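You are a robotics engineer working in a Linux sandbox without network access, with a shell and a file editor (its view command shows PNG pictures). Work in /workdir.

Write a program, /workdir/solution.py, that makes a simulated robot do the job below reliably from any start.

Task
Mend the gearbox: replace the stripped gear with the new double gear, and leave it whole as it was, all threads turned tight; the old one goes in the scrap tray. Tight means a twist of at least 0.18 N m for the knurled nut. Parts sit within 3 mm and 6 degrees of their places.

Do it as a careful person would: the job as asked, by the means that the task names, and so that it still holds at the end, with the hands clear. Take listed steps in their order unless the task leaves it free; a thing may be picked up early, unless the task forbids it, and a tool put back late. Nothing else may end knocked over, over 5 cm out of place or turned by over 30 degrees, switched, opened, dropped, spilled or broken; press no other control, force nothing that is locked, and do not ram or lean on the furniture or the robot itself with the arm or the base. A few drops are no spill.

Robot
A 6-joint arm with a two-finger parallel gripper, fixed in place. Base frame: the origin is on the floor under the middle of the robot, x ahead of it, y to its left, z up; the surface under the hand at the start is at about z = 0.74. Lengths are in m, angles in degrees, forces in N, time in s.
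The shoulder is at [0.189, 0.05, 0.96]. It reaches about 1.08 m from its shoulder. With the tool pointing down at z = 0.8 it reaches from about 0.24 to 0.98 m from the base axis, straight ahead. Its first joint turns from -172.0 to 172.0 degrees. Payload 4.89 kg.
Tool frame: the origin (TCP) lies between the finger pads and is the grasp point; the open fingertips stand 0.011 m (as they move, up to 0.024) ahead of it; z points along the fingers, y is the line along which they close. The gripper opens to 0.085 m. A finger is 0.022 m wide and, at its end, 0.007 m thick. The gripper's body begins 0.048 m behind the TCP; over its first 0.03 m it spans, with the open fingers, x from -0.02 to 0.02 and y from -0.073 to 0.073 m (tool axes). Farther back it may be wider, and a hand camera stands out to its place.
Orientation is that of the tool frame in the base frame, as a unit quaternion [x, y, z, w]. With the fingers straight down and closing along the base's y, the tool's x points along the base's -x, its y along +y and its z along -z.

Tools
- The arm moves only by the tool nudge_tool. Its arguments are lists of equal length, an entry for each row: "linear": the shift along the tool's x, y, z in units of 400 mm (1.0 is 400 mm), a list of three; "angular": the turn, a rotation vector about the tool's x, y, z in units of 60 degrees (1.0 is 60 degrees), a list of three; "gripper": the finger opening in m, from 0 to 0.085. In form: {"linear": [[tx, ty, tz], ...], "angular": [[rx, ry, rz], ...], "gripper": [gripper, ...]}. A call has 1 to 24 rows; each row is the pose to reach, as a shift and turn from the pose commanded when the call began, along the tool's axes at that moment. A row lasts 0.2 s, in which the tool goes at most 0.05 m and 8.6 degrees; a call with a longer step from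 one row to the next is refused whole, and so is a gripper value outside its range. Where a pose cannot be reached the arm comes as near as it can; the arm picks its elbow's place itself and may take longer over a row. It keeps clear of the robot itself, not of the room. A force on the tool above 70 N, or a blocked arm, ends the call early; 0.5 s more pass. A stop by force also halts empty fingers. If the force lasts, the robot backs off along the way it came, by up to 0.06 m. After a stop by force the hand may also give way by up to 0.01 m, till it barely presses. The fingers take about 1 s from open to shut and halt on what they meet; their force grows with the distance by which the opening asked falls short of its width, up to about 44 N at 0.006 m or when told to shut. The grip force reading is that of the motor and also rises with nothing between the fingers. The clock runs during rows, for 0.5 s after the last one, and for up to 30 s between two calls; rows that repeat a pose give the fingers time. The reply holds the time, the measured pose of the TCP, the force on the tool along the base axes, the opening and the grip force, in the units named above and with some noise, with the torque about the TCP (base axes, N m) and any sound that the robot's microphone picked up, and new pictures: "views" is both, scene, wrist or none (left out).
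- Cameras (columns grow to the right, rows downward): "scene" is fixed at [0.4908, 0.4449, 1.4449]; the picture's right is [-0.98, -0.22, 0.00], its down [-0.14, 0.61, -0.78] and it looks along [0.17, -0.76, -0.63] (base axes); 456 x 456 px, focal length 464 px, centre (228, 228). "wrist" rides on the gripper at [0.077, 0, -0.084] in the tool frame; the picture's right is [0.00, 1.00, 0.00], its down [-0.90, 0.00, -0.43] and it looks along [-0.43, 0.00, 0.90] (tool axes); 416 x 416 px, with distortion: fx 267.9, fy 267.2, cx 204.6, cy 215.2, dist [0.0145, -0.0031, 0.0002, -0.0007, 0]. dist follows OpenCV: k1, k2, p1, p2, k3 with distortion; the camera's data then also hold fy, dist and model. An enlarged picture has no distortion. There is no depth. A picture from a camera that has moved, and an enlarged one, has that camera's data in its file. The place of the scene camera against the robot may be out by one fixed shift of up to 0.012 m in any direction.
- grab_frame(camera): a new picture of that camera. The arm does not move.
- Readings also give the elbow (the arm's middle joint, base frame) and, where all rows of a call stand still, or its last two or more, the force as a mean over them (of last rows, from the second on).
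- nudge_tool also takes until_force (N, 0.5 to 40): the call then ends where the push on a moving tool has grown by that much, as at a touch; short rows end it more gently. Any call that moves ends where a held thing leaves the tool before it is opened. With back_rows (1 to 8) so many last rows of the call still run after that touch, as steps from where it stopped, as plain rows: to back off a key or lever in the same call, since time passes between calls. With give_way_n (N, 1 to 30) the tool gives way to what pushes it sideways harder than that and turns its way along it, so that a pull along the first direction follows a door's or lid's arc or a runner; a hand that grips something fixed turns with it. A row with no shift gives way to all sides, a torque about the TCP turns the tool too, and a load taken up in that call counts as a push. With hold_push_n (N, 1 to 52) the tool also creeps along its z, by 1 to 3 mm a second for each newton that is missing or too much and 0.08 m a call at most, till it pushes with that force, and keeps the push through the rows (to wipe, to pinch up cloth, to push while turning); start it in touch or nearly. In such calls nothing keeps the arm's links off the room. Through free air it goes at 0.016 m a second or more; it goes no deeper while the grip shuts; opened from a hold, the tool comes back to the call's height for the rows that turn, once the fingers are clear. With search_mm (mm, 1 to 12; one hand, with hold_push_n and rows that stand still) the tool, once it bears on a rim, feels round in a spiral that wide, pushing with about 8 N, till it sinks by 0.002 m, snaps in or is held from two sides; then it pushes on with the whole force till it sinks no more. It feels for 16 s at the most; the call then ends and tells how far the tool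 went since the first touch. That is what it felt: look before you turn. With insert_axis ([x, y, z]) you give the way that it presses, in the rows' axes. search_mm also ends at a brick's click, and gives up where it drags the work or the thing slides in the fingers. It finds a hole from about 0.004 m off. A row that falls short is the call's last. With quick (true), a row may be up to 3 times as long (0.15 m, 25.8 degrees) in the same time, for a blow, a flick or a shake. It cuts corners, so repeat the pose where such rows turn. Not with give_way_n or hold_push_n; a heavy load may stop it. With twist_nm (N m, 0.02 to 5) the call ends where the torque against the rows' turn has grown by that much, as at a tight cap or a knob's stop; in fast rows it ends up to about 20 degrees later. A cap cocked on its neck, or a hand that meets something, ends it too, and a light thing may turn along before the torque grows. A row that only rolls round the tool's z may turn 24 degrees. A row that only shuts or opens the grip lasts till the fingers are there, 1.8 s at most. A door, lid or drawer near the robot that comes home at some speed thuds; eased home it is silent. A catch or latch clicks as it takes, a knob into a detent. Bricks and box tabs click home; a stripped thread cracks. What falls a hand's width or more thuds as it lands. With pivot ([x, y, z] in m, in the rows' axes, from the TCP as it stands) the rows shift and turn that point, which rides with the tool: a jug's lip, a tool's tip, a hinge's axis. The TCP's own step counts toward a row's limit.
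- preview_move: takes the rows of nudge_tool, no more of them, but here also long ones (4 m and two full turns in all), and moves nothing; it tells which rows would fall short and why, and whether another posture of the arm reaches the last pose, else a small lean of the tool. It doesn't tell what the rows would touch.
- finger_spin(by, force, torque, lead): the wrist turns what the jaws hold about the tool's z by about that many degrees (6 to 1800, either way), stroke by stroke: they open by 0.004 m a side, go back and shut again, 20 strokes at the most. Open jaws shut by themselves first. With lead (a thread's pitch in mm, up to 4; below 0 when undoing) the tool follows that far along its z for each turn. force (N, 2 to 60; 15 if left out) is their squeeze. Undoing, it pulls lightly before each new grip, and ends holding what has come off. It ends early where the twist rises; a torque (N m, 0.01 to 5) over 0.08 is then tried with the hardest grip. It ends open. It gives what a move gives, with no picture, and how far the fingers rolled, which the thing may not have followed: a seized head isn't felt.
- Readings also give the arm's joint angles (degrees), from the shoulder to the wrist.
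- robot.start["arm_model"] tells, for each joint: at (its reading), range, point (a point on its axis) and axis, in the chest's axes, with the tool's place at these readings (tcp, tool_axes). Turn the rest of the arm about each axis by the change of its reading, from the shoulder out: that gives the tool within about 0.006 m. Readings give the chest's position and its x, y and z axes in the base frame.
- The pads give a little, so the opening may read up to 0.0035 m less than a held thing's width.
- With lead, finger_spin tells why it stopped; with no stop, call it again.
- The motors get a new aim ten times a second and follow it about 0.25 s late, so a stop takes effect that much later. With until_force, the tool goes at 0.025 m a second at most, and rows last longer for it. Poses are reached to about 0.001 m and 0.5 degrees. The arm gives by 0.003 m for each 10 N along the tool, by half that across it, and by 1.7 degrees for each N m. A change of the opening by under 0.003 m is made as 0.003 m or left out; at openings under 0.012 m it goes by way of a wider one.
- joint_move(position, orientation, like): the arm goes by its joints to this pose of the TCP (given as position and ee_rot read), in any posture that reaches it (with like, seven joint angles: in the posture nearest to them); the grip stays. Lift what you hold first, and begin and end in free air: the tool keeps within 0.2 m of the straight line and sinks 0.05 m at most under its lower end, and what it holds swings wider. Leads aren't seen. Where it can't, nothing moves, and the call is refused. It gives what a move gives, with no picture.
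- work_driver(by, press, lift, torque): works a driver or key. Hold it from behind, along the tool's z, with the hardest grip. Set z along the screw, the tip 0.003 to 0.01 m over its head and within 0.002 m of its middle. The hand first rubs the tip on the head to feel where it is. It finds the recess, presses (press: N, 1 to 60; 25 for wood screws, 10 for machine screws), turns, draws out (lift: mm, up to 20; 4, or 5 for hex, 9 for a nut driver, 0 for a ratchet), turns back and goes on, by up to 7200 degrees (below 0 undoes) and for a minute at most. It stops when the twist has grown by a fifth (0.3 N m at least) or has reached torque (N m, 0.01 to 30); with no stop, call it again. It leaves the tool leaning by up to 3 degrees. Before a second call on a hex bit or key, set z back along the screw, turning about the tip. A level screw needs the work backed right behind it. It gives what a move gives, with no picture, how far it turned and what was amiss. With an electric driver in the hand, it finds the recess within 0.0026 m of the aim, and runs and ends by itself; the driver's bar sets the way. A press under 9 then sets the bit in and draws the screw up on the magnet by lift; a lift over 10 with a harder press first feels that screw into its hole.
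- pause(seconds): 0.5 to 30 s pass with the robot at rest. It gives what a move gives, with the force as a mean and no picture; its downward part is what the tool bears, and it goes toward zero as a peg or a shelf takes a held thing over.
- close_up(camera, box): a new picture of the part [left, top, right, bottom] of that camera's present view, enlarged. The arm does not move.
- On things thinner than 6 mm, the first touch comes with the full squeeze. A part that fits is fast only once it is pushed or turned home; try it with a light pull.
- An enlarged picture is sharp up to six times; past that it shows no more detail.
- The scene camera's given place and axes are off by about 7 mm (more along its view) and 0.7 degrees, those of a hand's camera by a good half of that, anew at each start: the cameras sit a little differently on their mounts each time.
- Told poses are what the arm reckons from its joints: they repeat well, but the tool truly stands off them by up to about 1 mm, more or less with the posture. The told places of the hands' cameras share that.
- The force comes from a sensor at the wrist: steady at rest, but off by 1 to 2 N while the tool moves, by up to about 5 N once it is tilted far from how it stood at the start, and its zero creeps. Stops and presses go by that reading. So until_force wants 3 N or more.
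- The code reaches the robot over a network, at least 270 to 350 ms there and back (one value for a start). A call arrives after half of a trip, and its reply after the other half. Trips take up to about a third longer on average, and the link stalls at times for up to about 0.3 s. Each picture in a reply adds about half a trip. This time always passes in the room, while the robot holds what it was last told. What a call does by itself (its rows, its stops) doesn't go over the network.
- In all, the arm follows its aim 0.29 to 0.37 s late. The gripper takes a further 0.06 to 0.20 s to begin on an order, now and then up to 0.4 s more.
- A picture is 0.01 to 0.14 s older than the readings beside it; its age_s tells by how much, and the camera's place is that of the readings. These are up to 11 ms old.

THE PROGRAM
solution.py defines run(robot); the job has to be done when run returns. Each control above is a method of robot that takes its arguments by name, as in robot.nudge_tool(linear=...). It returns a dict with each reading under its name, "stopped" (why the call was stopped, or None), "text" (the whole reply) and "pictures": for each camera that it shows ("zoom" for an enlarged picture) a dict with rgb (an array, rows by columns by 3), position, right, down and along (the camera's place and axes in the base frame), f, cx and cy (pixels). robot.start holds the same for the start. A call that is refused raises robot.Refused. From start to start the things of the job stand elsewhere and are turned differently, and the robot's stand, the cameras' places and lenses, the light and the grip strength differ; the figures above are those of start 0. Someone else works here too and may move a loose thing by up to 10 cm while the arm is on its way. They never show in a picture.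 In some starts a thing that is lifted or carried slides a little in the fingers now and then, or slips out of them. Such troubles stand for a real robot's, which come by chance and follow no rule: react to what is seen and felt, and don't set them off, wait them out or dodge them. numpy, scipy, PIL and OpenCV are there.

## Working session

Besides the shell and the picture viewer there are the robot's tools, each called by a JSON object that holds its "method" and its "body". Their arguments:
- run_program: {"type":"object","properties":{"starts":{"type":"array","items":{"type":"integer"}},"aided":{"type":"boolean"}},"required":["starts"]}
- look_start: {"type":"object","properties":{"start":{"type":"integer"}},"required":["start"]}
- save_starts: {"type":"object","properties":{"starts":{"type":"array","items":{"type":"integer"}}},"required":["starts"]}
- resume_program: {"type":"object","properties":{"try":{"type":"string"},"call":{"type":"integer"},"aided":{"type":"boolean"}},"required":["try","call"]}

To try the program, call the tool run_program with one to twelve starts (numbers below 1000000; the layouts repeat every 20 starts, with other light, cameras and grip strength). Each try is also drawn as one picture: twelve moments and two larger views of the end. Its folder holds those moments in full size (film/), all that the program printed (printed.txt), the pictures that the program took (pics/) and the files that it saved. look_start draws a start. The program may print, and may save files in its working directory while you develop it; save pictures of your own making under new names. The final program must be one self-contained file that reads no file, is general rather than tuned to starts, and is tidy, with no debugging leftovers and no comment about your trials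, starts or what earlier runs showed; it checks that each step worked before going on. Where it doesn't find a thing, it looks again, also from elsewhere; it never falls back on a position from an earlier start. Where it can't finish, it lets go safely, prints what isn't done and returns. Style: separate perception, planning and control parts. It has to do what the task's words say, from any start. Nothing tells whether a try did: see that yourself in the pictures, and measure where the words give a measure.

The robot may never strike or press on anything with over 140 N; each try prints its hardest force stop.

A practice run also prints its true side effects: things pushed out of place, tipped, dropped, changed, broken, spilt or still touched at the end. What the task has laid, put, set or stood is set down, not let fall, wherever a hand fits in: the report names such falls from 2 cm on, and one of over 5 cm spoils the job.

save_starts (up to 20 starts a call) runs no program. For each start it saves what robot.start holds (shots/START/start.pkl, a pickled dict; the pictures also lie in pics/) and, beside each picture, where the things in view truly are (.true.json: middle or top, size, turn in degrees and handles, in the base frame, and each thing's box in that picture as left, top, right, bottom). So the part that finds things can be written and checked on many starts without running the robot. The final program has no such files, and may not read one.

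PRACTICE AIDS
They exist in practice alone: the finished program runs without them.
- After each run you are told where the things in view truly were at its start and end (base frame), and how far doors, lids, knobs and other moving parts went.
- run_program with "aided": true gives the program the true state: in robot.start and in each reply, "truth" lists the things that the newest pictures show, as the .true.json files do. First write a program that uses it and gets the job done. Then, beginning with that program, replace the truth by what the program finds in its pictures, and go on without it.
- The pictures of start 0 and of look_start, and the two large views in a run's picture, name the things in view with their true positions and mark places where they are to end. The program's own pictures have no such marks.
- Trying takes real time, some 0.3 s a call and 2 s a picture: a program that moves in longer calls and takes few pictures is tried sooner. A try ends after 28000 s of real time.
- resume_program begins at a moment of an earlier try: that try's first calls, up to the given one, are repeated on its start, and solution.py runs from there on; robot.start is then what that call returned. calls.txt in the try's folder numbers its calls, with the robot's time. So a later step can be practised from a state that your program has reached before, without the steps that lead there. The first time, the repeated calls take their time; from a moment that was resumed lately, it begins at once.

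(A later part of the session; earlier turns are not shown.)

```bash
cd /workdir && cat src/e_job.py dev/tail.py dev/build.py dev/lib.py dev/mont.py
```

```text
# ======================================================================================
# The job
# ======================================================================================

TABLE_Z = 0.74
TRIES = 6
TIGHTENING_TORQUE = 0.3     # N m
GOOD_FIT = 0.55             # share of a part's outline that has to agree with its pose


def surroundings(shape, pose, margin):
    """Points that enclose a part with a margin, to enlarge a picture on."""
    length, width = np.abs(shape.footprint).max(axis=0) + margin
    outline = rectangle(2 * length, 2 * width) if shape.period == np.pi else circle(length)
    return pose.apply(stretch(outline, 0, shape.height))


class Job:
    def __init__(self, robot):
        self.arm = Arm(robot)
        self.reach = self.arm.reach
        self.eyes = Eyes(robot, self.arm)
        self.bench = Bench(TABLE_Z)
        self.part = self.held = None        # the part in the hand, and its pose in the tool frame

    def steps(self):
        bench = self.bench
        return [
            ("find the gearbox", self.find_gearbox),
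            ("measure the gearbox", self.measure),
            ("take off the first nut", lambda: self.take_out(bench.nuts[0])),
            ("take off the second nut", lambda: self.take_out(bench.nuts[1])),
            ("take off the bridge", lambda: self.take_out(bench.bridge)),
            ("take off the output gear", lambda: self.take_out(bench.output)),
            ("put the stripped gear in the scrap tray", self.scrap),
            ("fit the new gear", lambda: self.put_back(bench.new)),
            ("fit the output gear", lambda: self.put_back(bench.output)),
            ("fit the bridge", lambda: self.put_back(bench.bridge)),
            ("tighten the first nut", lambda: self.put_back(bench.nuts[1])),
            ("tighten the second nut", lambda: self.put_back(bench.nuts[0])),
        ]

    # ---- getting about

    def go(self, target):
        """Moves to a pose, over everything on the board."""
        drop = fingertip(0.0) if self.held is None else max(fingertip(0.0), self.held.p[2])
        self.arm.travel(target, self.bench.safe_z + drop)

    def look(self, points=None):
        """A picture in which the held part counts as part of the hand."""
        held = [] if self.held is None else [
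            surroundings(self.part.shape, self.arm.pose * self.held, 5 * MM)]
        return self.eyes.look(points, held)

    # ---- finding things

    def overview(self, target, yaw, height=0.45):
        pose = overview_pose(self.reach, self.eyes.camera, target, yaw, height)
        if pose is None:
            return None
        if self.held is None:
            self.arm.grip = FULL_OPENING
        self.go(pose)
        return self.look()

    def overviews(self):
        """Pictures of the board: the whole of it first, then each end from nearer by."""
        board = self.bench.board
        yaw = min((board.yaw + np.pi / 2, board.yaw - np.pi / 2),
                  key=lambda y: abs(self.reach.twist(hand_pose(board.p, y))))
        for along, turn, height in ((0, 0, 0.47), (0.18, 25, 0.36), (-0.18, -25, 0.36), (0, 30, 0.55)):
            picture = self.overview(board.apply([along, 0, 0]), yaw + turn * DEG, height)
            if picture is not None:
                yield picture

    def find_gearbox(self):
        bench = self.bench
        bench.board = find_board(self.eyes.scene(), bench.board_z)
        for azimuth in np.array([-40, -10, 20, 50, -70]) * DEG:
            if bench.board is None:
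                target = self.reach.base * [1, 1, 0] + 0.65 * heading(azimuth) + UP * bench.board_z
                picture = self.overview(target, azimuth + np.pi)
                bench.board = picture and find_board(picture, bench.board_z)
        if bench.board is None:
            raise Trouble("the project board is not to be seen")
        self.survey()

    def survey(self):
        """Finds the gearbox, the tray and the bare parts of the board anew."""
        bench = self.bench
        for picture in self.overviews():
            teal, red = TEAL.mask(picture), RED.mask(picture)
            frames = find_footprints(picture, PLATE_SHAPE, ~teal & ~red, bench.plate_z, bench.board.p, 0.3, 0.45)
            if not frames:
                continue
            if bench.frame is None:
                blue = BLUE.mask(picture)
                bench.frame = max((frames[0], frames[0].turned(np.pi)), key=lambda frame: np.sum(
                    blue & picture.draw([surroundings(OUTPUT_SHAPE, frame * Pose(OUTPUT_SEAT), 0)])))
            elif apart(frames[0].p, bench.frame.p) > 5 * MM or abs(wrap(frames[0].yaw - bench.frame.yaw, np.pi)) > 4 * DEG:
                bench.frame = level(frames[0].p, bench.frame.yaw + wrap(frames[0].yaw - bench.frame.yaw, np.pi))
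            trays = find_footprints(picture, TRAY_SHAPE, red, bench.board_z, bench.board.p, 0.4)
            bench.tray = trays[0] if trays else bench.tray
            bench.free_plan = Plan(bench.board.p, 0.35, bench.board_z, 3 * MM)
            bench.free = bench.free_plan.lay(picture, teal) > 0.8
            return picture
        raise Trouble("the gearbox is not to be seen")

    def measure(self):
        """Calibrates the hand camera on the gearbox's plate, with its height felt by a touch."""
        bench, arm = self.bench, self.arm
        for _ in range(3):
            pictures = []
            for pose in calibration_poses(bench, self.reach, self.eyes.camera):
                self.go(pose)
                pictures.append(self.look(surroundings(PLATE_SHAPE, bench.frame, 18 * MM)))
            mount, frame, agreement = calibrate(pictures, bench.frame)
            if len(pictures) >= 4 and agreement > 0.6:
                top = frame.apply([-35 * MM, 0, BRIDGE_SEAT[2] + BRIDGE_SHAPE.height])
                touch = backed_off(hand_pose(top, working_yaw(bench, self.reach)), fingertip(13 * MM))
                arm.grip = 13 * MM
                self.go(touch.raised(22 * MM))
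                met = arm.feel(touch.raised(-10 * MM), 1.5 * MM, 3.0)
                rise = arm.pose.p[2] - touch.p[2]
                arm.move(touch.raised(35 * MM))
                if met and abs(rise) < 7 * MM:
                    bench.board_z += rise
                    self.eyes.mount, bench.frame, _ = calibrate(pictures, frame.raised(rise))
                    return
            self.survey()
        raise Trouble("the gearbox could not be measured")

    def sight_gearbox(self):
        """Measures the gearbox's pose from close by, and gives the picture."""
        bench, arm = self.bench, self.arm
        for attempt in range(3):
            yaw = working_yaw(bench, self.reach)
            sides = [0.0] if self.held is None else [75 * MM, -75 * MM]
            views = [view_pose(self.eyes.camera, bench.frame.p, yaw, 0.175 + 0.03 * attempt, 0.07, side)
                     for side in sides]
            view = self.reach.first(sorted(views, key=lambda pose: apart(pose.p, arm.pose.p)))
            if view is None:
                raise Trouble("the gearbox is out of reach")
            self.go(view)
            picture = self.look(surroundings(PLATE_SHAPE, bench.frame, 12 * MM))
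            frame, agreement = fit(picture, PLATE_SHAPE, METAL, bench.frame, 0.05 * MM, 0.02 * DEG,
                                   10 * MM, gearbox_works(bench.frame))
            if agreement > 0.7:
                bench.frame = level([*frame.p[:2], bench.plate_z], frame.yaw)
                return picture
            self.survey()
        raise Trouble("the gearbox is not to be seen")

    def find(self, part):
        """Looks all over the board for a part that is not where it was."""
        bench = self.bench
        for picture in self.overviews():
            found = find_footprints(picture, part.shape, part.colour.mask(picture), bench.board_z,
                                    bench.board.p, 0.42, 0.5)
            others = [p.pose.p for p in bench.parts if p is not part and p.pose and p.shape is part.shape]
            for pose in found:
                if clearance(pose.p[None], bench.boxes()[:1]) > 0 and all(
                        apart(pose.p, p) > 15 * MM for p in others):
                    part.pose = pose
                    return
        raise Trouble(f"the {part.name} is not to be seen")

    def sight(self, part):
        """Measures a resting part from where the hand is; gives a hand yaw that suits it, or None."""
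        shape, bench = part.shape, self.bench
        picture = self.look(surroundings(shape, part.pose, 20 * MM))
        for guess in find_footprints(picture, shape, part.colour.mask(picture), part.pose.p[2], part.pose.p, 25 * MM):
            guesses = [guess, guess.turned(np.pi)] if shape is BRIDGE_SHAPE else [guess]
            if shape is BRIDGE_SHAPE:
                bright = METAL.mask(picture)
                guesses = [min(guesses, key=lambda g: np.sum(bright & picture.draw(
                    [g.apply(stretch(circle(5 * MM, OUTPUT_SEAT[0]), shape.height, shape.height))])))]
            pose, agreement = fit(picture, shape, part.colour, guesses[0], 0.2 * MM, 0.1 * DEG)
            if agreement > GOOD_FIT:
                part.pose = level([*pose.p[:2], bench.board_z], pose.yaw)
                if shape is DOUBLE_SHAPE:
                    return tooth_phase(picture, BRIGHT, part.pose.apply([0, 0, shape.height]))
                return part.pose.yaw if shape is BRIDGE_SHAPE else self.arm.aim.yaw
        return None

    def check_grip(self):
        """Measures how the part sits in the fingers; tells whether the picture showed that well."""
        part, tool = self.part, self.arm.pose
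        picture = self.eyes.look(surroundings(part.shape, tool * self.held, 8 * MM))
        pose, agreement = fit(picture, part.shape, part.colour, tool * self.held, 1.5 * MM, 3 * DEG, 5 * MM)
        if agreement > GOOD_FIT:
            self.held = tool.inv() * pose
        return agreement > GOOD_FIT

    # ---- taking hold and letting go

    def reach_for(self, part, grasp):
        """Brings the open fingers round a part; tells whether nothing was in the way."""
        self.arm.grip = part.width + JAW_ROOM
        self.go(backed_off(grasp, 30 * MM))
        if self.arm.feel(grasp, 3 * MM, 5.0):
            self.arm.move(backed_off(grasp, HOVER))
            return False
        return True

    def grip(self, part, pose):
        if not self.arm.close_on(part.width):
            self.let_go(part)
            return False
        self.part, self.held = part, self.arm.pose.inv() * pose
        self.held.p[1] = 0.0
        return True

    def let_go(self, part):
        self.arm.set_fingers(part.width + JAW_ROOM)
        self.part = self.held = None
        self.arm.move(backed_off(self.arm.aim, HOVER))

    def pick_from_board(self, part):
        """Picks up a loose part, looking at it last from just above."""
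        bench, arm, shunned = self.bench, self.arm, []
        flat_yaw = working_yaw(bench, self.reach) if part.pose is None or part.shape is not BRIDGE_SHAPE else part.pose.yaw
        for _ in range(2 * TRIES):
            if part.pose is None:
                self.find(part)
                flat_yaw = part.pose.yaw
            grasp = plan_grasp(bench, self.reach, self.eyes.camera, part, flat_yaw, arm.aim, shunned)
            arm.grip = part.width + JAW_ROOM
            self.go(backed_off(grasp, HOVER))
            flat_yaw = self.sight(part)
            if flat_yaw is None:
                part.pose = None
                continue
            grasp = plan_grasp(bench, self.reach, self.eyes.camera, part, flat_yaw, arm.aim, shunned)
            if apart(backed_off(grasp, HOVER).p, arm.aim.p) > 15 * MM:
                continue
            arm.move(backed_off(grasp, HOVER - 15 * MM))
            if arm.feel(grasp, 3 * MM, 5.0):
                shunned.append(grasp.yaw)
                arm.move(backed_off(grasp, HOVER))
            elif self.grip(part, part.pose):
                part.pose = None
                arm.line(arm.aim.raised(25 * MM), 6 * MM)
                return
        raise Trouble(f"the {part.name} could not be picked up")

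    def pick_from_gearbox(self, part):
        """Takes a part off its pin; a nut is unscrewed for that."""
        bench, arm = self.bench, self.arm
        for _ in range(TRIES):
            arm.grip = FULL_OPENING
            picture = self.sight_gearbox()
            seat, yaw = bench.seat(part), working_yaw(bench, self.reach)
            if part.shape is DOUBLE_SHAPE:
                yaw += wrap(tooth_phase(picture, BRIGHT, seat.apply([0, 0, part.shape.height])) - yaw, SMALL_PITCH)
            if not self.reach_for(part, grasp_pose(part, seat, yaw)):
                continue
            if part.shape is NUT_SHAPE:
                self.unscrew(part, yaw)
            elif not self.grip(part, seat):
                continue
            part.seated = False
            self.draw_off(part)
            return
        raise Trouble(f"the {part.name} could not be gripped")

    def unscrew(self, nut, yaw):
        arm = self.arm
        for _ in range(8):
            if "come off" in arm.spin(-720, 1.0, nut.width) and arm.held_width:
                self.part = nut
                self.held = arm.pose.inv() * level(arm.pose.apply([0, 0, fingertip(nut.width) + 4 * MM]))
                return
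        raise Trouble("the nut does not come off")

    def draw_off(self, part):
        """Lifts the held part clear of its pin, without lifting the gearbox with it."""
        arm = self.arm
        clear = (self.bench.seat(part).raised(part.entry + 6 * MM) * self.held.inv()).p[2]
        for _ in range(4):
            if arm.aim.p[2] > clear - 1 * MM or not arm.feel(arm.aim.at_height(clear), 2.5 * MM, 7.0, give_way_n=3):
                return
        raise Trouble(f"the {part.name} sticks")

    def set_down(self, spot):
        """Sets the held part down at a level pose; tells whether it came to rest at that height."""
        arm, part = self.arm, self.part
        tool = spot * self.held.inv()
        self.go(tool.raised(35 * MM))
        met = arm.feel(tool.raised(12 * MM), 4 * MM, 4.0) or arm.feel(tool.raised(-8 * MM), 1.5 * MM, 4.0)
        if not met or arm.pose.p[2] - tool.p[2] > 6 * MM:
            arm.move(tool.raised(35 * MM))
            return False
        part.pose = level([*(arm.pose * self.held).p[:2], spot.p[2]], spot.yaw)
        self.let_go(part)
        return True

    def park(self):
        """Sets the held part down on a bare place of the board."""
        bench, part = self.bench, self.part
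        for _ in range(3):
            reserved = []
            for other in (bench.bridge, bench.output):
                if other.seated and other is not part:
                    held = grasp_pose(other, Pose(), 0).inv()
                    spot = plan_parking(bench, self.reach, self.eyes.camera, other, held, reserved)
                    reserved.append((spot, *np.abs(other.shape.footprint).max(axis=0) + 15 * MM, spot.p[2] + 10 * MM))
            if self.set_down(plan_parking(bench, self.reach, self.eyes.camera, part, self.held, reserved)):
                return
            self.survey()
        raise Trouble(f"the {part.name} could not be set down")

    # ---- taking apart

    def take_out(self, part):
        self.survey()
        self.pick_from_gearbox(part)
        self.park()

    def scrap(self):
        bench, old = self.bench, self.bench.old
        self.survey()
        self.pick_from_gearbox(old)
        for _ in range(TRIES):
            if not self.sight_tray():
                self.survey()
                continue
            points, boxes = hand_points(old.width + JAW_ROOM, self.eyes.camera), bench.boxes()[:2]
            spots = [level(bench.tray.p + UP * TRAY_FLOOR, (self.arm.pose * self.held).yaw + turn * DEG)
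                     for turn in (0, 45, -45, 90, -90)]
            spots = [s for s in spots if self.reach.allows(s * self.held.inv())]
            spot = max(spots, key=lambda s: min(clearance((s * self.held.inv()).apply(points), boxes), 10 * MM))
            if self.set_down(spot):
                return
        raise Trouble("the stripped gear could not be set in the tray")

    def sight_tray(self):
        bench = self.bench
        yaw = working_yaw(bench, self.reach)
        view = bench.tray and self.reach.first(
            view_pose(self.eyes.camera, bench.tray.p, yaw + turn * DEG, 0.23, 0.015) for turn in (0, 60, -60, 120))
        if view is None:
            return False
        self.go(view)
        picture = self.look()
        found = find_footprints(picture, TRAY_SHAPE, RED.mask(picture), bench.board_z, bench.tray.p, 0.05)
        bench.tray = found[0] if found else bench.tray
        return bool(found)

    # ---- putting together

    def put_back(self, part):
        for _ in range(TRIES):
            if self.held is None:
                self.pick_from_board(part)
            if (hand_pose([0, 0, 0], 0) * self.held).tilt > 2.5 * DEG:
                self.survey()
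                self.park()
                continue
            picture = self.sight_gearbox()
            if not self.check_grip() or (hand_pose([0, 0, 0], 0) * self.held).tilt > 2.5 * DEG:
                self.park()
                continue
            tool = self.seating_pose(part, picture)
            if self.screw_on(part, tool) if part.shape is NUT_SHAPE else self.slide_on(part, tool):
                part.seated = True
                return
        raise Trouble(f"the {part.name} does not go on")

    def seating_pose(self, part, picture):
        """The upright tool pose at which the held part is on its seat, a gear in mesh with its mate."""
        bench = self.bench
        yaw = working_yaw(bench, self.reach)
        now = (hand_pose([0, 0, 0], yaw) * self.held).yaw
        if part is bench.bridge:
            yaw += wrap(bench.frame.yaw - now)
        elif part is bench.new:
            mate = tooth_phase(picture, BRASS, bench.frame.apply(PINION_TOP))
            yaw += wrap(meshing_phase(mate, SMALL_TEETH, bench.frame.yaw, BIG_TEETH) - now, BIG_PITCH)
        elif part is bench.output:
            mate = bench.small_phase
            yaw += wrap(meshing_phase(mate, SMALL_TEETH, bench.frame.yaw, BIG_TEETH) - now, BIG_PITCH)
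        return hand_pose(bench.seat(part).p, yaw) * Pose(-self.held.p)

    def slide_on(self, part, tool):
        """Lowers the held part over its pin and onto its seat; tells whether it got there."""
        arm = self.arm
        self.go(tool.raised(part.entry + 8 * MM))
        gap = np.inf
        for attempt in range(8):
            met = arm.feel(arm.aim.at_height(tool.p[2] - 4 * MM), 1.5 * MM, 7.0, give_way_n=2)
            gap, before = arm.pose.p[2] - tool.p[2], gap
            if not met or gap > part.entry + 3 * MM:
                break
            if gap < 2.5 * MM:
                if before - gap > 0.7 * MM and attempt < 7:
                    continue
                if part is self.bench.new:
                    self.bench.small_phase = arm.pose.yaw
                self.let_go(part)
                return True
            if before - gap > 1 * MM:
                continue
            if gap > part.entry - 3 * MM or part.shape is BRIDGE_SHAPE:
                arm.search()
            else:
                arm.move(arm.aim.raised(2.5 * MM))
                pin = Pose(self.bench.seat(part).p)
                arm.move(pin * level([0, 0, 0], BIG_PITCH * 0.35) * pin.inv() * arm.aim)
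        self.draw_off(part)
        return False

    def screw_on(self, nut, tool):
        arm = self.arm
        self.go(tool.raised(nut.entry + 8 * MM))
        met = arm.feel(tool.raised(nut.entry - 6 * MM), 1 * MM, 4.0, give_way_n=2)
        for _ in range(6):
            why = arm.spin(720, TIGHTENING_TORQUE, nut.width)
            if why:
                break
        self.let_go(nut)
        return True


def run(robot):
    job = Job(robot)
    steps = job.steps()
    for number, (name, step) in enumerate(steps):
        try:
            step()
        except (Trouble, robot.Refused) as trouble:
            print(f"Stopped: {trouble}. Not done: " + "; ".join(name for name, _ in steps[number:]) + ".")
            return
        print(f"Done: {name}.")


# ---------------- dev logging (not part of the final program)
import pickle, time as _time, os
np.set_printoptions(precision=2, suppress=True, linewidth=200)
_S = {'n': 0, 'job': None, 'fits': 0, 'T0': _time.time()}
def _show(pose, ref=Pose()):
    q = ref.inv() * pose; z = q.rot.apply(UP); return '%s yaw %.2f tilt %s' % (q.p * 1e3, q.yaw / DEG, z[:2] / DEG)
class _Spy:
    def __init__(s, r): s.r = r; s.start = r.start; s.Refused = r.Refused; s.last = r.start; s.seen = {}
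    def __getattr__(s, name):
        def call(**k):
            _S['n'] += 1
            r = getattr(s.r, name)(**k)
            if 'position' in r:
                s.last = r
                o = {a: b for a, b in k.items() if a not in ('linear', 'angular', 'gripper')}
                extra = [l for l in r['text'].split('\n') if not l.startswith(('t:', 'position', 'ee_rot', 'ft_force', 'mean force', 'torque', 'opening', 'grasp_force', 'joint', 'elbow', 'chest'))]
                ex = ' | '.join(extra).replace("the force on the tool changed by as much as was asked; the commanded pose now lies on the row's line, as far along as the tool got", 'FORCE')
                print('   #%d t%.0f %s %s -> %s yaw%.1f F%s Tz%.2f o%.1f %s' % (_S['n'], r['t'], name[:5], o or '', np.array(r['position']) * 1e3, Pose(r['position'], Rotation.from_quat(r['ee_rot'])).yaw / DEG, np.array(r.get('mean force', r['ft_force'])), r['torque'][2], r['opening'] * 1e3, ex))
            for i, t in enumerate(r.get('truth', []) if name == 'close_up' else []):
                if any(w in t['name'] for w in ('gear', 'nut', 'bridge', 'tray')) and 'centre' in t and 'board' not in t['name'] and 'leaf' not in t['name']:
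                    key = (t['name'], tuple(t['centre']), t.get('yaw'), t.get('tilt'))
                    if key not in s.seen: s.seen[key] = 1; print('      TRUE', *key)
            return r
        return call
_fit = fit
def fit(picture, shape, colour, guess, height_play, tilt_play, *a, **k):
    pose, q = _fit(picture, shape, colour, guess, height_play, tilt_play, *a, **k)
    nm = [n for n, v in globals().items() if v is shape][0]; cn = [n for n, v in globals().items() if v is colour][0]
    _S['fits'] += 1; j = _S['job']
    print('    fit%d #%d %s q%.2f %s | d %s' % (_S['fits'], _S['n'], nm, q, _show(pose), (pose.p - guess.p) * 1e3))
    pickle.dump(dict(rgb=picture.rgb.astype(np.uint8), clear=picture.clear, f=picture.focal, c=picture.centre, told=(picture.told.p, picture.told.rot), cam=(picture.camera.p, picture.camera.rot), shape=nm, colour=cn, guess=(guess.p, guess.rot), pose=(pose.p, pose.rot), q=q, plays=(height_play, tilt_play), tool=(j.arm.pose.p, j.arm.pose.rot), opening=j.arm.opening, board_z=j.bench.board_z, n=_S['n']), open('fit%03d.pkl' % _S['fits'], 'wb'))
    return pose, q
_cal = calibrate
def calibrate(pictures, frame):
    m, f, q = _cal(pictures, frame); print('    calib', len(pictures), m.p * 1e3, m.rot.as_rotvec() / DEG, _show(f), 'q%.2f' % q); return m, f, q
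def _trace(name):
    f = getattr(Job, name)
    def g(self, *a, **k):
        print('  >', name, *[getattr(x, 'name', '') for x in a]); r = f(self, *a, **k)
        if name == 'check_grip': print('    held', r, _show(hand_pose([0, 0, 0], 0) * self.held))
        return r
    setattr(Job, name, g)
for _n in [n for n in vars(Job) if callable(getattr(Job, n)) and n not in ('__init__', 'steps', 'go', 'look', 'overview', 'overviews', 'grip', 'let_go', 'reach_for', 'seating_pose') and not n.startswith('_')]: _trace(_n)
def _pk(p): return None if p is None else (p.p.tolist(), p.rot.as_quat().tolist())
def _up(p): return None if p is None else Pose(p[0], Rotation.from_quat(p[1]))
_steps = Job.steps
RESUME = None
def steps(self):
    _S['job'] = self; out = []; b = self.bench
    if RESUME:
        st = RESUME; b.board_z = st['z']; b.board, b.frame, b.tray, self.eyes.mount, self.eyes.on_tool = map(_up, st['poses']); b.small_phase = st['ph']
        for p, (s, q) in zip(b.parts, st['parts']): p.seated = s; p.pose = _up(q)
        _S['n'] = st['n']; self.survey()
    for i, (name, f) in enumerate(_steps(self)):
        if RESUME and i < RESUME['i']: continue
        def g(i=i, f=f, name=name):
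            st = dict(i=i, n=_S['n'], z=float(b.board_z), ph=float(getattr(b, 'small_phase', 0) or 0), poses=[_pk(p) for p in (b.board, b.frame, b.tray, self.eyes.mount, self.eyes.on_tool)], parts=[(p.seated, _pk(p.pose)) for p in b.parts])
            open('state%02d.txt' % i, 'w').write(repr(st)); print('== step', i, name, 'after call', _S['n'], 'real %.0f' % (_time.time() - _S['T0'])); f()
        out.append((name, g))
    return out[:STOP - (RESUME['i'] if RESUME else 0)]
Job.steps = steps
STOP = 99
START0 = None
_run = run
def run(robot):
    spy = _Spy(robot)
    if START0:
        spy.start = dict(robot.start); spy.start['arm_model'] = START0['arm_model']; spy.start['chest position'] = START0['chest position']; spy.start['chest axes'] = START0['chest axes']
        lens = dict(START0['lens'], rgb=np.zeros((416, 416, 3), np.uint8)); spy.start['pictures'] = {'wrist': lens, 'scene': {'rgb': np.zeros((456, 456, 3), np.uint8)}}
    _run(spy)
"""build.py [dev] [stop=N] [resume=runs/xxx:step] [extra=file]"""
import sys,pickle,re
s=''.join(open(f'/workdir/src/{n}.py').read() for n in('a_model','b_see','c_plan','d_control','e_job'))
a=dict(x.split('=') if '=' in x else (x,1) for x in sys.argv[1:])
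if 'dev' in a:
    s+=open('/workdir/dev/tail.py').read()
    if 'stop' in a: s+=f"\nSTOP={a['stop']}\n"
    if 'resume' in a:
        run,i=a['resume'].split(':'); st=open(f'/workdir/{run}/state{int(i):02d}.txt').read()
        d=pickle.load(open('/workdir/shots/%d/start.pkl'%(int(re.search(r'start(\d+)',run).group(1))%20),'rb'))
        lens={k:(v.tolist() if hasattr(v,'tolist') else v) for k,v in d['pictures']['wrist'].items() if k!='rgb'}
        s+=f"\nRESUME={st}\nSTART0={dict(arm_model=d['arm_model'],lens=lens,**{k:d[k] for k in('chest position','chest axes')})!r}\n"
        print('resume at call',eval(st)['n'])
    if 'extra' in a: s+=open(a['extra']).read()
open('/workdir/solution.py','w').write(s)
import json,sys,time
exec(open('/workdir/src/a_model.py').read()+open('/workdir/src/b_see.py').read())
np.set_printoptions(precision=2,suppress=True,linewidth=200)
def load(path):
    d=json.load(open(path[:-4]+'.json')); d['rgb']=cv2.imread(path)[...,::-1].copy(); return d
CAM=Pose([.077,0,-.0845],Rotation.from_matrix(np.array([[0,1,0],[-.9026,0,-.4305],[-.4305,0,.9026]]).T))
def pic(path,mount=Pose(),opening=.085):
    s=load(path); tool=told_camera(s)*CAM.inv(); p=Picture(s,mount,[tool.apply(h) for h in hand_solids(opening)]); p.tool=tool; return p
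def overlay(p,shape,pose,hid=(),k=2):
    im=p.rgb.copy(); im[~p.clear]=im[~p.clear]*.7+[70,0,70]; im=cv2.resize(im,None,fx=k,fy=k,interpolation=cv2.INTER_CUBIC).clip(0,255).astype(np.uint8)
    for e,c in zip(visible_edges(p,shape,pose,hid),[(255,0,0),(255,255,0)]):
        for u in p.project(pose.apply(e[:,:3])): cv2.circle(im,tuple(np.rint((u+.5)*k-.5).astype(int)),1,c,-1)
    return im[...,::-1]
def sheet(ims,n,path='/workdir/dev/m.png',sz=None):
    ims=[cv2.resize(i,(sz,sz),interpolation=cv2.INTER_AREA) if sz else i for i in ims]
    while len(ims)%n: ims.append(np.zeros_like(ims[0]))
    cv2.imwrite(path,np.vstack([np.hstack(ims[i:i+n]) for i in range(0,len(ims),n)]))
def show(pose,ref=Pose()):
    q=ref.inv()*pose; z=q.rot.apply(UP); return '%s yaw %.2f tilt %s'%(q.p*1e3,q.yaw/DEG,z[:2]/DEG)
import sys,cv2,numpy as np,os
out=sys.argv[1]; n=int(sys.argv[2]); sz=int(sys.argv[3]); fs=sys.argv[4:]
ims=[]
for f in fs:
    im=cv2.imread(f); im=cv2.resize(im,(sz,int(sz*im.shape[0]/im.shape[1])),interpolation=cv2.INTER_CUBIC if sz>im.shape[1] else cv2.INTER_AREA)
    c=np.zeros((sz,sz,3),np.uint8); c[:min(sz,im.shape[0])]=im[:sz]
    lab='/'.join([p for p in f.split('/') if p not in('runs','pics')])[:-4]
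    cv2.putText(c,lab,(3,12),0,0.4,(0,0,0),3);cv2.putText(c,lab,(3,12),0,0.4,(0,255,255),1); ims.append(c)
while len(ims)%n: ims.append(np.zeros_like(ims[0]))
cv2.imwrite(out,np.vstack([np.hstack(ims[i:i+n]) for i in range(0,len(ims),n)]))
```

{"method": "run_program", "body": {"starts": [0,8,5], "aided": true}}

```text
start 0: the program ran to its end; ended at 36 s after 16 calls; force stops 0; side effects: none; picture: runs/009_start0/film.png
truly, at the start (base frame, m): double gear middle [0.574, -0.567, 0.76], turned 171.0 degrees; output gear middle [0.585, -0.383, 0.811], turned -90.0 degrees; bearing bridge middle [0.585, -0.35, 0.814], turned -90.0 degrees; knurled nut middle [0.585, -0.277, 0.825], turned -90.0 degrees; knurled nut middle [0.585, -0.423, 0.825], turned -90.0 degrees; stripped gear middle [0.585, -0.346, 0.798], turned -90.0 degrees; scrap tray top [0.61, -0.145, 0.754], turned -90.0 degrees; gearbox frame middle [0.585, -0.35, 0.788], turned -90.0 degrees; motor pinion middle [0.585, -0.31, 0.791], turned to 0.0 degrees (shut 0.0, open 360.0); gearbox project board middle [0.595, -0.35, 0.749], turned -90.0 degrees
truly, at the end (base frame, m): double gear middle [0.574, -0.567, 0.76], turned 171.0 degrees; output gear middle [0.585, -0.383, 0.811], turned -90.0 degrees; bearing bridge middle [0.585, -0.35, 0.814], turned -90.0 degrees; knurled nut middle [0.585, -0.277, 0.825], turned -90.0 degrees; knurled nut middle [0.585, -0.423, 0.825], turned -90.0 degrees; stripped gear middle [0.585, -0.346, 0.798], turned -90.0 degrees; scrap tray top [0.61, -0.145, 0.754], turned -90.0 degrees; motor pinion middle [0.585, -0.31, 0.791], turned to 0.0 degrees (shut 0.0, open 360.0); gearbox frame middle [0.585, -0.35, 0.788], turned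 -90.0 degrees; gearbox project board middle [0.595, -0.35, 0.749], turned -90.0 degrees; scrap tray middle [0.61, -0.145, 0.763], turned -90.0 degrees; hand towel middle [0.877, -0.442, 0.757], its own corners [[0.939, -0.419, 0.743], [0.97, -0.564, 0.744], [0.906, -0.447, 0.774], [0.834, -0.296, 0.743]], 39% lying open; gearbox leaflet middle [0.948, -0.085, 0.873], turned -89.0 degrees
truly, parts that move: motor pinion turns from 0 (shut) to 360 (open) degrees: 0 at the start, 0 to 0 on the way, 0 at the end
== step 0 find the gearbox after call 0 real 0
  > find_gearbox
      TRUE double gear (0.574, -0.567, 0.76) 171.0 0
      TRUE output gear (0.585, -0.383, 0.811) -90.0 0
      TRUE bearing bridge (0.585, -0.35, 0.814) -90.0 0
      TRUE knurled nut (0.585, -0.277, 0.825) -90.0 0
      TRUE knurled nut (0.585, -0.423, 0.825) -90.0 0
      TRUE stripped gear (0.585, -0.346, 0.798) -90.0 0
      TRUE gearbox frame (0.585, -0.35, 0.788) -90.0 0
  > survey
   #2 t3 nudge  -> [ 585.4 -354.6 1135.6] yaw-179.5 F[ 0. -1.  0.] Tz0.00 o85.1 
      TRUE scrap tray (0.61, -0.145, 0.763) -90.0 0
Done: find the gearbox.
== step 1 measure the gearbox after call 3 real 11
  > measure
   #4 t11 nudge  -> [ 586.2 -315.7  950.5] yaw-91.9 F[-0.4 -0.4 -0.3] Tz0.01 o85.1 
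   #6 t15 nudge  -> [ 610.5 -349.3 1050.2] yaw178.1 F[-0.4 -0.1 -0.5] Tz0.00 o85.1 
   #8 t18 nudge  -> [ 630.5 -349.8  880.8] yaw178.2 F[-0.2 -0.5  0.6] Tz0.02 o85.1 
   #10 t22 nudge  -> [ 496.7 -376.5  950.1] yaw88.1 F[ 0.8 -0.5 -0.5] Tz0.01 o85.1 
   #12 t25 nudge  -> [ 667.4 -381.9  950.2] yaw88.1 F[0.1 0.3 0.7] Tz0.01 o85.1 
    calib 5 [ 1.23 -0.01  0.39] [ 0.08 -0.43 -0.29] [ 584.82 -348.38  785.  ] yaw -89.96 tilt [0. 0.] q0.86
   #14 t30 nudge  -> [ 584.8 -313.4  864.1] yaw88.1 F[ 0.1 -1.1 -0.2] Tz0.00 o12.5 
   #15 t34 nudge {'until_force': 3.0} -> [ 585.2 -313.5  842.2] yaw88.1 F[-0.3 -0.7 -0.1] Tz0.02 o12.5 stopped in row 17: FORCE
   #16 t36 nudge  -> [ 585.  -313.4  876.7] yaw88.1 F[ 0.6 -0.2 -0.7] Tz0.00 o12.5 
    calib 5 [1.23 0.09 0.18] [ 0.08 -0.43 -0.29] [ 584.82 -348.38  785.23] yaw -89.96 tilt [0. 0.] q0.85
Done: measure the gearbox.

start 8: the program ran to its end; ended at 38 s after 16 calls; force stops 0; side effects: none; picture: runs/009_start8/film.png
truly, at the start (base frame, m): double gear middle [0.715, -0.778, 0.76], turned -22.0 degrees; output gear middle [0.635, -0.583, 0.811], turned -90.0 degrees; bearing bridge middle [0.635, -0.55, 0.814], turned -90.0 degrees; knurled nut middle [0.635, -0.477, 0.825], turned -90.0 degrees; knurled nut middle [0.635, -0.623, 0.825], turned -90.0 degrees; stripped gear middle [0.635, -0.546, 0.798], turned -90.0 degrees; scrap tray top [0.614, -0.385, 0.754], turned 84.0 degrees
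truly, at the end (base frame, m): double gear middle [0.715, -0.778, 0.76], turned -22.0 degrees; output gear middle [0.635, -0.583, 0.811], turned -90.0 degrees; bearing bridge middle [0.635, -0.55, 0.814], turned -90.0 degrees; knurled nut middle [0.635, -0.477, 0.825], turned -90.0 degrees; knurled nut middle [0.635, -0.623, 0.825], turned -90.0 degrees; stripped gear middle [0.635, -0.546, 0.798], turned -90.0 degrees; scrap tray top [0.614, -0.385, 0.754], turned 84.0 degrees; motor pinion middle [0.635, -0.51, 0.791], turned to 0.0 degrees (shut 0.0, open 360.0); gearbox frame middle [0.635, -0.55, 0.788], turned -90.0 degrees; gearbox project board middle [0.645, -0.55, 0.749], turned -90.0 degrees; scrap tray middle [0.614, -0.385, 0.763], turned 84.0 degrees; hand towel middle [0.927, -0.642, 0.757], its own corners [[0.989, -0.619, 0.743], [1.02, -0.764, 0.744], [0.956, -0.647, 0.774], [0.885, -0.496, 0.743]], 39% lying open; gearbox leaflet middle [0.945, -0.266, 0.873], turned -89.0 degrees
truly, parts that move: motor pinion turns from 0 (shut) to 360 (open) degrees: 0 at the start, 0 to 0 on the way, 0 at the end
== step 0 find the gearbox after call 0 real 0
  > find_gearbox
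      TRUE double gear (0.715, -0.778, 0.76) -22.0 0
      TRUE output gear (0.635, -0.583, 0.811) -90.0 0
      TRUE bearing bridge (0.635, -0.55, 0.814) -90.0 0
      TRUE knurled nut (0.635, -0.477, 0.825) -90.0 0
      TRUE knurled nut (0.635, -0.623, 0.825) -90.0 0
      TRUE stripped gear (0.635, -0.546, 0.798) -90.0 0
  > survey
   #2 t4 nudge  -> [ 638.4 -546.5 1135.2] yaw179.4 F[-0.2  0.6  0.5] Tz0.05 o85.2 
      TRUE gearbox frame (0.635, -0.55, 0.788) -90.0 0
      TRUE scrap tray (0.614, -0.385, 0.763) 84.0 0
Done: find the gearbox.
== step 1 measure the gearbox after call 3 real 11
  > measure
   #4 t13 nudge  -> [ 635.  -518.4  950.8] yaw-91.9 F[-0.1 -0.2  0.8] Tz0.03 o85.2 
   #6 t17 nudge  -> [ 660.1 -551.3 1050.7] yaw178.1 F[ 0.  -0.2  0.1] Tz0.03 o85.2 
   #8 t20 nudge  -> [ 680.  -551.2  880.2] yaw178.1 F[ 0.1 -0.1  0.6] Tz0.03 o85.2 
   #10 t24 nudge  -> [ 546.8 -577.9  950.7] yaw87.9 F[ 0.4  0.2 -0.3] Tz0.04 o85.2 
   #12 t26 nudge  -> [ 717.  -584.1  949.6] yaw88.1 F[-0.4  0.3  0.4] Tz0.00 o85.2 
    calib 5 [-2.24  2.76  8.53] [ 0.41  0.35 -0.55] [ 635.1  -548.86  785.  ] yaw -89.65 tilt [0. 0.] q0.83
   #14 t32 nudge  -> [ 635.3 -513.9  864.6] yaw88.1 F[0.4 0.  0.2] Tz0.00 o12.7 
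   #15 t36 nudge {'until_force': 3.0} -> [ 635.  -513.4  842.1] yaw88.1 F[0.1 0.  1.1] Tz0.02 o12.7 stopped in row 18: FORCE
   #16 t38 nudge  -> [ 635.2 -513.6  876.7] yaw88.1 F[ 0.1  0.6 -0.5] Tz-0.01 o12.7 
    calib 5 [-2.24  2.82  8.42] [ 0.4   0.35 -0.55] [ 635.1  -548.87  785.13] yaw -89.65 tilt [0. 0.] q0.83
Done: measure the gearbox.

start 5: the program ran to its end; ended at 37 s after 16 calls; force stops 0; side effects: none; picture: runs/009_start5/film.png
truly, at the start (base frame, m): double gear middle [0.55, -0.819, 0.76], turned -90.0 degrees; output gear middle [0.535, -0.583, 0.811], turned -90.0 degrees; bearing bridge middle [0.535, -0.55, 0.814], turned -90.0 degrees; knurled nut middle [0.535, -0.477, 0.825], turned -90.0 degrees; knurled nut middle [0.535, -0.623, 0.825], turned -90.0 degrees; stripped gear middle [0.535, -0.546, 0.798], turned -90.0 degrees; scrap tray top [0.49, -0.388, 0.754], turned 95.0 degrees
truly, at the end (base frame, m): double gear middle [0.55, -0.819, 0.76], turned -90.0 degrees; output gear middle [0.535, -0.583, 0.811], turned -90.0 degrees; bearing bridge middle [0.535, -0.55, 0.814], turned -90.0 degrees; knurled nut middle [0.535, -0.477, 0.825], turned -90.0 degrees; knurled nut middle [0.535, -0.623, 0.825], turned -90.0 degrees; stripped gear middle [0.535, -0.546, 0.798], turned -90.0 degrees; scrap tray top [0.49, -0.388, 0.754], turned 95.0 degrees; motor pinion middle [0.535, -0.51, 0.791], turned to -0.0 degrees (shut 0.0, open 360.0); gearbox frame middle [0.535, -0.55, 0.788], turned -90.0 degrees; gearbox project board middle [0.545, -0.55, 0.749], turned -90.0 degrees; scrap tray middle [0.49, -0.388, 0.763], turned 95.0 degrees; hand towel middle [0.827, -0.642, 0.757], its own corners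 [[0.889, -0.619, 0.743], [0.92, -0.764, 0.744], [0.856, -0.647, 0.774], [0.785, -0.496, 0.743]], 39% lying open; gearbox leaflet middle [0.853, -0.273, 0.873], turned -86.0 degrees
truly, parts that move: motor pinion turns from 0 (shut) to 360 (open) degrees: 0 at the start, 0 to 0 on the way, -0 at the end
== step 0 find the gearbox after call 0 real 0
  > find_gearbox
      TRUE double gear (0.55, -0.819, 0.76) -90.0 0
      TRUE output gear (0.535, -0.583, 0.811) -90.0 0
      TRUE bearing bridge (0.535, -0.55, 0.814) -90.0 0
      TRUE knurled nut (0.535, -0.477, 0.825) -90.0 0
      TRUE knurled nut (0.535, -0.623, 0.825) -90.0 0
      TRUE stripped gear (0.535, -0.546, 0.798) -90.0 0
  > survey
   #2 t4 nudge  -> [ 525.  -549.9 1135.1] yaw179.5 F[-0.7 -0.2  0.3] Tz-0.01 o85.1 
      TRUE gearbox frame (0.535, -0.55, 0.788) -90.0 0
      TRUE scrap tray (0.49, -0.388, 0.763) 95.0 0
Done: find the gearbox.
== step 1 measure the gearbox after call 3 real 11
  > measure
   #4 t12 nudge  -> [ 534.4 -519.1  950.5] yaw-88.4 F[-0.1  0.4 -0.1] Tz0.01 o85.1 
   #6 t16 nudge  -> [ 562.9 -551.4 1051.3] yaw-177.9 F[-0.2  0.4 -0.4] Tz0.00 o85.1 
   #8 t19 nudge  -> [ 582.5 -550.7  880.3] yaw-177.9 F[-0.4 -0.3  0.3] Tz0.00 o85.1 
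   #10 t23 nudge  -> [ 450.3 -586.6  951. ] yaw91.9 F[0.3 0.3 0.3] Tz-0.02 o85.1 
   #12 t26 nudge  -> [ 620.3 -580.3  950.1] yaw92.1 F[-1.   0.3  1.1] Tz0.00 o85.1 
    calib 5 [ 0.03 -2.98  1.29] [-0.18  0.12  0.38] [ 535.34 -550.09  785.  ] yaw -89.88 tilt [0. 0.] q0.75
   #14 t31 nudge  -> [ 535.4 -515.1  864.5] yaw91.9 F[0.6 0.4 0.8] Tz0.01 o12.5 
   #15 t35 nudge {'until_force': 3.0} -> [ 535.6 -515.3  842. ] yaw92.1 F[-0.1 -0.1  0.4] Tz0.02 o12.5 stopped in row 18: FORCE
   #16 t37 nudge  -> [ 534.7 -514.5  877.2] yaw91.5 F[ 0.4  0.7 -0.5] Tz-0.03 o12.5 
    calib 5 [ 0.03 -2.97  1.27] [-0.18  0.12  0.38] [ 535.34 -550.09  785.03] yaw -89.88 tilt [0. 0.] q0.75
Done: measure the gearbox.
```

```bash
cd /workdir && python3 dev/build.py dev
```

```text
(no output)
```

{"method": "run_program", "body": {"starts": [0], "aided": true}}

```text
start 0: the program ran to its end; ended at 942 s after 258 calls; force stops 0; side effects: none; picture: runs/010_start0/film.png
truly, at the start (base frame, m): double gear middle [0.574, -0.567, 0.76], turned 171.0 degrees; output gear middle [0.585, -0.383, 0.811], turned -90.0 degrees; bearing bridge middle [0.585, -0.35, 0.814], turned -90.0 degrees; knurled nut middle [0.585, -0.277, 0.825], turned -90.0 degrees; knurled nut middle [0.585, -0.423, 0.825], turned -90.0 degrees; stripped gear middle [0.585, -0.346, 0.798], turned -90.0 degrees; scrap tray top [0.61, -0.145, 0.754], turned -90.0 degrees; gearbox frame middle [0.585, -0.35, 0.788], turned -90.0 degrees; motor pinion middle [0.585, -0.31, 0.791], turned to 0.0 degrees (shut 0.0, open 360.0); gearbox project board middle [0.595, -0.35, 0.749], turned -90.0 degrees
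truly, at the end (base frame, m): double gear middle [0.585, -0.346, 0.798], turned 89.0 degrees; output gear middle [0.585, -0.382, 0.811], turned -90.0 degrees; bearing bridge middle [0.585, -0.35, 0.814], turned -90.0 degrees; knurled nut middle [0.586, -0.475, 0.757], turned -96.0 degrees; knurled nut middle [0.477, -0.35, 0.757], turned -91.0 degrees; stripped gear middle [0.605, -0.131, 0.764], turned -90.0 degrees; scrap tray top [0.61, -0.145, 0.754], turned -90.0 degrees; gearbox frame middle [0.585, -0.35, 0.788], turned -90.0 degrees; gearbox project board middle [0.595, -0.35, 0.749], turned -90.0 degrees; hand towel middle [0.877, -0.442, 0.757], its own corners [[0.939, -0.419, 0.743], [0.97, -0.564, 0.744], [0.906, -0.447, 0.774], [0.834, -0.296, 0.743]], 39% lying open; blue cloth middle [0.846, -0.663, 0.761], its own corners [[0.879, -0.639, 0.775], [0.854, -0.704, 0.741], [0.899, -0.623, 0.778], [0.862, -0.579, 0.741]], 24% lying open; scrap tray middle [0.61, -0.145, 0.763], turned -90.0 degrees
truly, parts that move: motor pinion turns from 0 (shut) to 360 (open) degrees: 0 at the start, 0 to 0 on the way, 0 at the end
0 nudge  -> [ 585.1 -476.   867.4] yaw89.9 F[ 0.9 -0.2 -0.8] Tz-0.03 o25.9 
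   #238 t902 nudge  -> [ 584.4 -476.   812.9] yaw89.9 F[ 0.4 -0.5 -0.7] Tz-0.04 o25.9 
   #239 t904 nudge {'until_force': 4.0} -> [ 584.5 -476.   789.5] yaw89.9 F[ 1.1 -0.4 -0.1] Tz-0.02 o25.9 
   #240 t908 nudge {'until_force': 4.0} -> [ 584.4 -475.8  776.3] yaw89.9 F[ 0.7 -1.1  0.4] Tz-0.03 o25.9 stopped in row 12: FORCE
   #241 t909 nudge  -> [ 584.4 -475.8  776.2] yaw89.9 F[ 0.64 -0.87  0.14] Tz-0.03 o42.9 
   #242 t911 nudge  -> [ 584.4 -481.5  835.9] yaw89.9 F[ 0.4 -0.5 -0.8] Tz-0.05 o42.9 
  > pick_from_board knurled nut
   #243 t912 nudge  -> [ 585.2 -476.4  835.4] yaw89.8 F[ 0.4 -0.5 -1.3] Tz-0.05 o42.4 
  > sight knurled nut
      TRUE knurled nut (0.585, -0.475, 0.757) -94.0 0
    fit30 #244 NUT_SHAPE q0.61 [ 585.66 -474.03  750.25] yaw -0.00 tilt [0.   0.04] | d [-0.24  3.28  0.03]
   #245 t914 nudge  -> [ 585.6 -474.4  820.5] yaw89.8 F[ 0.2 -0.5 -0.1] Tz-0.04 o42.9 
   #246 t918 nudge {'until_force': 5.0} -> [ 585.3 -474.3  775.6] yaw89.8 F[ 0.6 -0.7 -0.5] Tz-0.03 o42.9 
   #247 t920 nudge  -> [ 585.4 -474.3  775.8] yaw89.8 F[ 0.51 -0.06 -0.52] Tz-0.04 o25.9 
   #248 t923 nudge  -> [ 585.4 -474.4  800.8] yaw89.8 F[ 0.1 -0.4 -1.2] Tz-0.05 o25.9 
  > sight_gearbox
   #249 t925 nudge  -> [ 586.  -474.2  866. ] yaw89.8 F[-0.1 -0.3 -1.4] Tz-0.04 o25.9 
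   #250 t927 nudge  -> [ 658.6 -354.2  875.6] yaw89.8 F[ 0.3 -0.7 -0.2] Tz-0.05 o25.9 
      TRUE knurled nut (0.659, -0.356, 0.857) -95.0 2
    fit31 #251 PLATE_SHAPE q1.00 [ 585.39 -347.93  785.23] yaw -90.14 tilt [ 0. -0.] | d [ 0.06 -0.35  0.  ]
  > check_grip
    fit32 #252 NUT_SHAPE q0.70 [ 659.03 -357.26  847.99] yaw 0.04 tilt [-0.98  4.74] | d [ 0.4  -3.33 -2.03]
    held True [ -3.02  -0.4  -27.61] yaw -89.80 tilt [4.65 0.91]
  > park
  > set_down 
   #253 t932 nudge  -> [ 585.1 -475.9  867.5] yaw89.9 F[ 0.8  0.  -0.6] Tz-0.04 o25.9 
   #254 t933 nudge  -> [ 585.4 -475.5  813.1] yaw89.9 F[ 1.  -0.7 -0.1] Tz-0.03 o25.9 
   #255 t936 nudge {'until_force': 4.0} -> [ 585.4 -475.5  789.9] yaw89.9 F[0.7 0.  0.1] Tz-0.02 o25.9 
   #256 t939 nudge {'until_force': 4.0} -> [ 585.5 -475.5  776.2] yaw89.9 F[0.5 0.  0.3] Tz-0.03 o25.9 stopped in row 12: FORCE
   #257 t941 nudge  -> [ 585.5 -475.5  776.2] yaw89.9 F[ 0.6  -0.02 -0.1 ] Tz-0.03 o42.4 
   #258 t942 nudge  -> [ 586.4 -480.6  836.1] yaw89.9 F[ 0.2 -0.4 -0.2] Tz-0.04 o42.4 
Stopped: the knurled nut does not go on. Not done: tighten the first nut; tighten the second nut.
```

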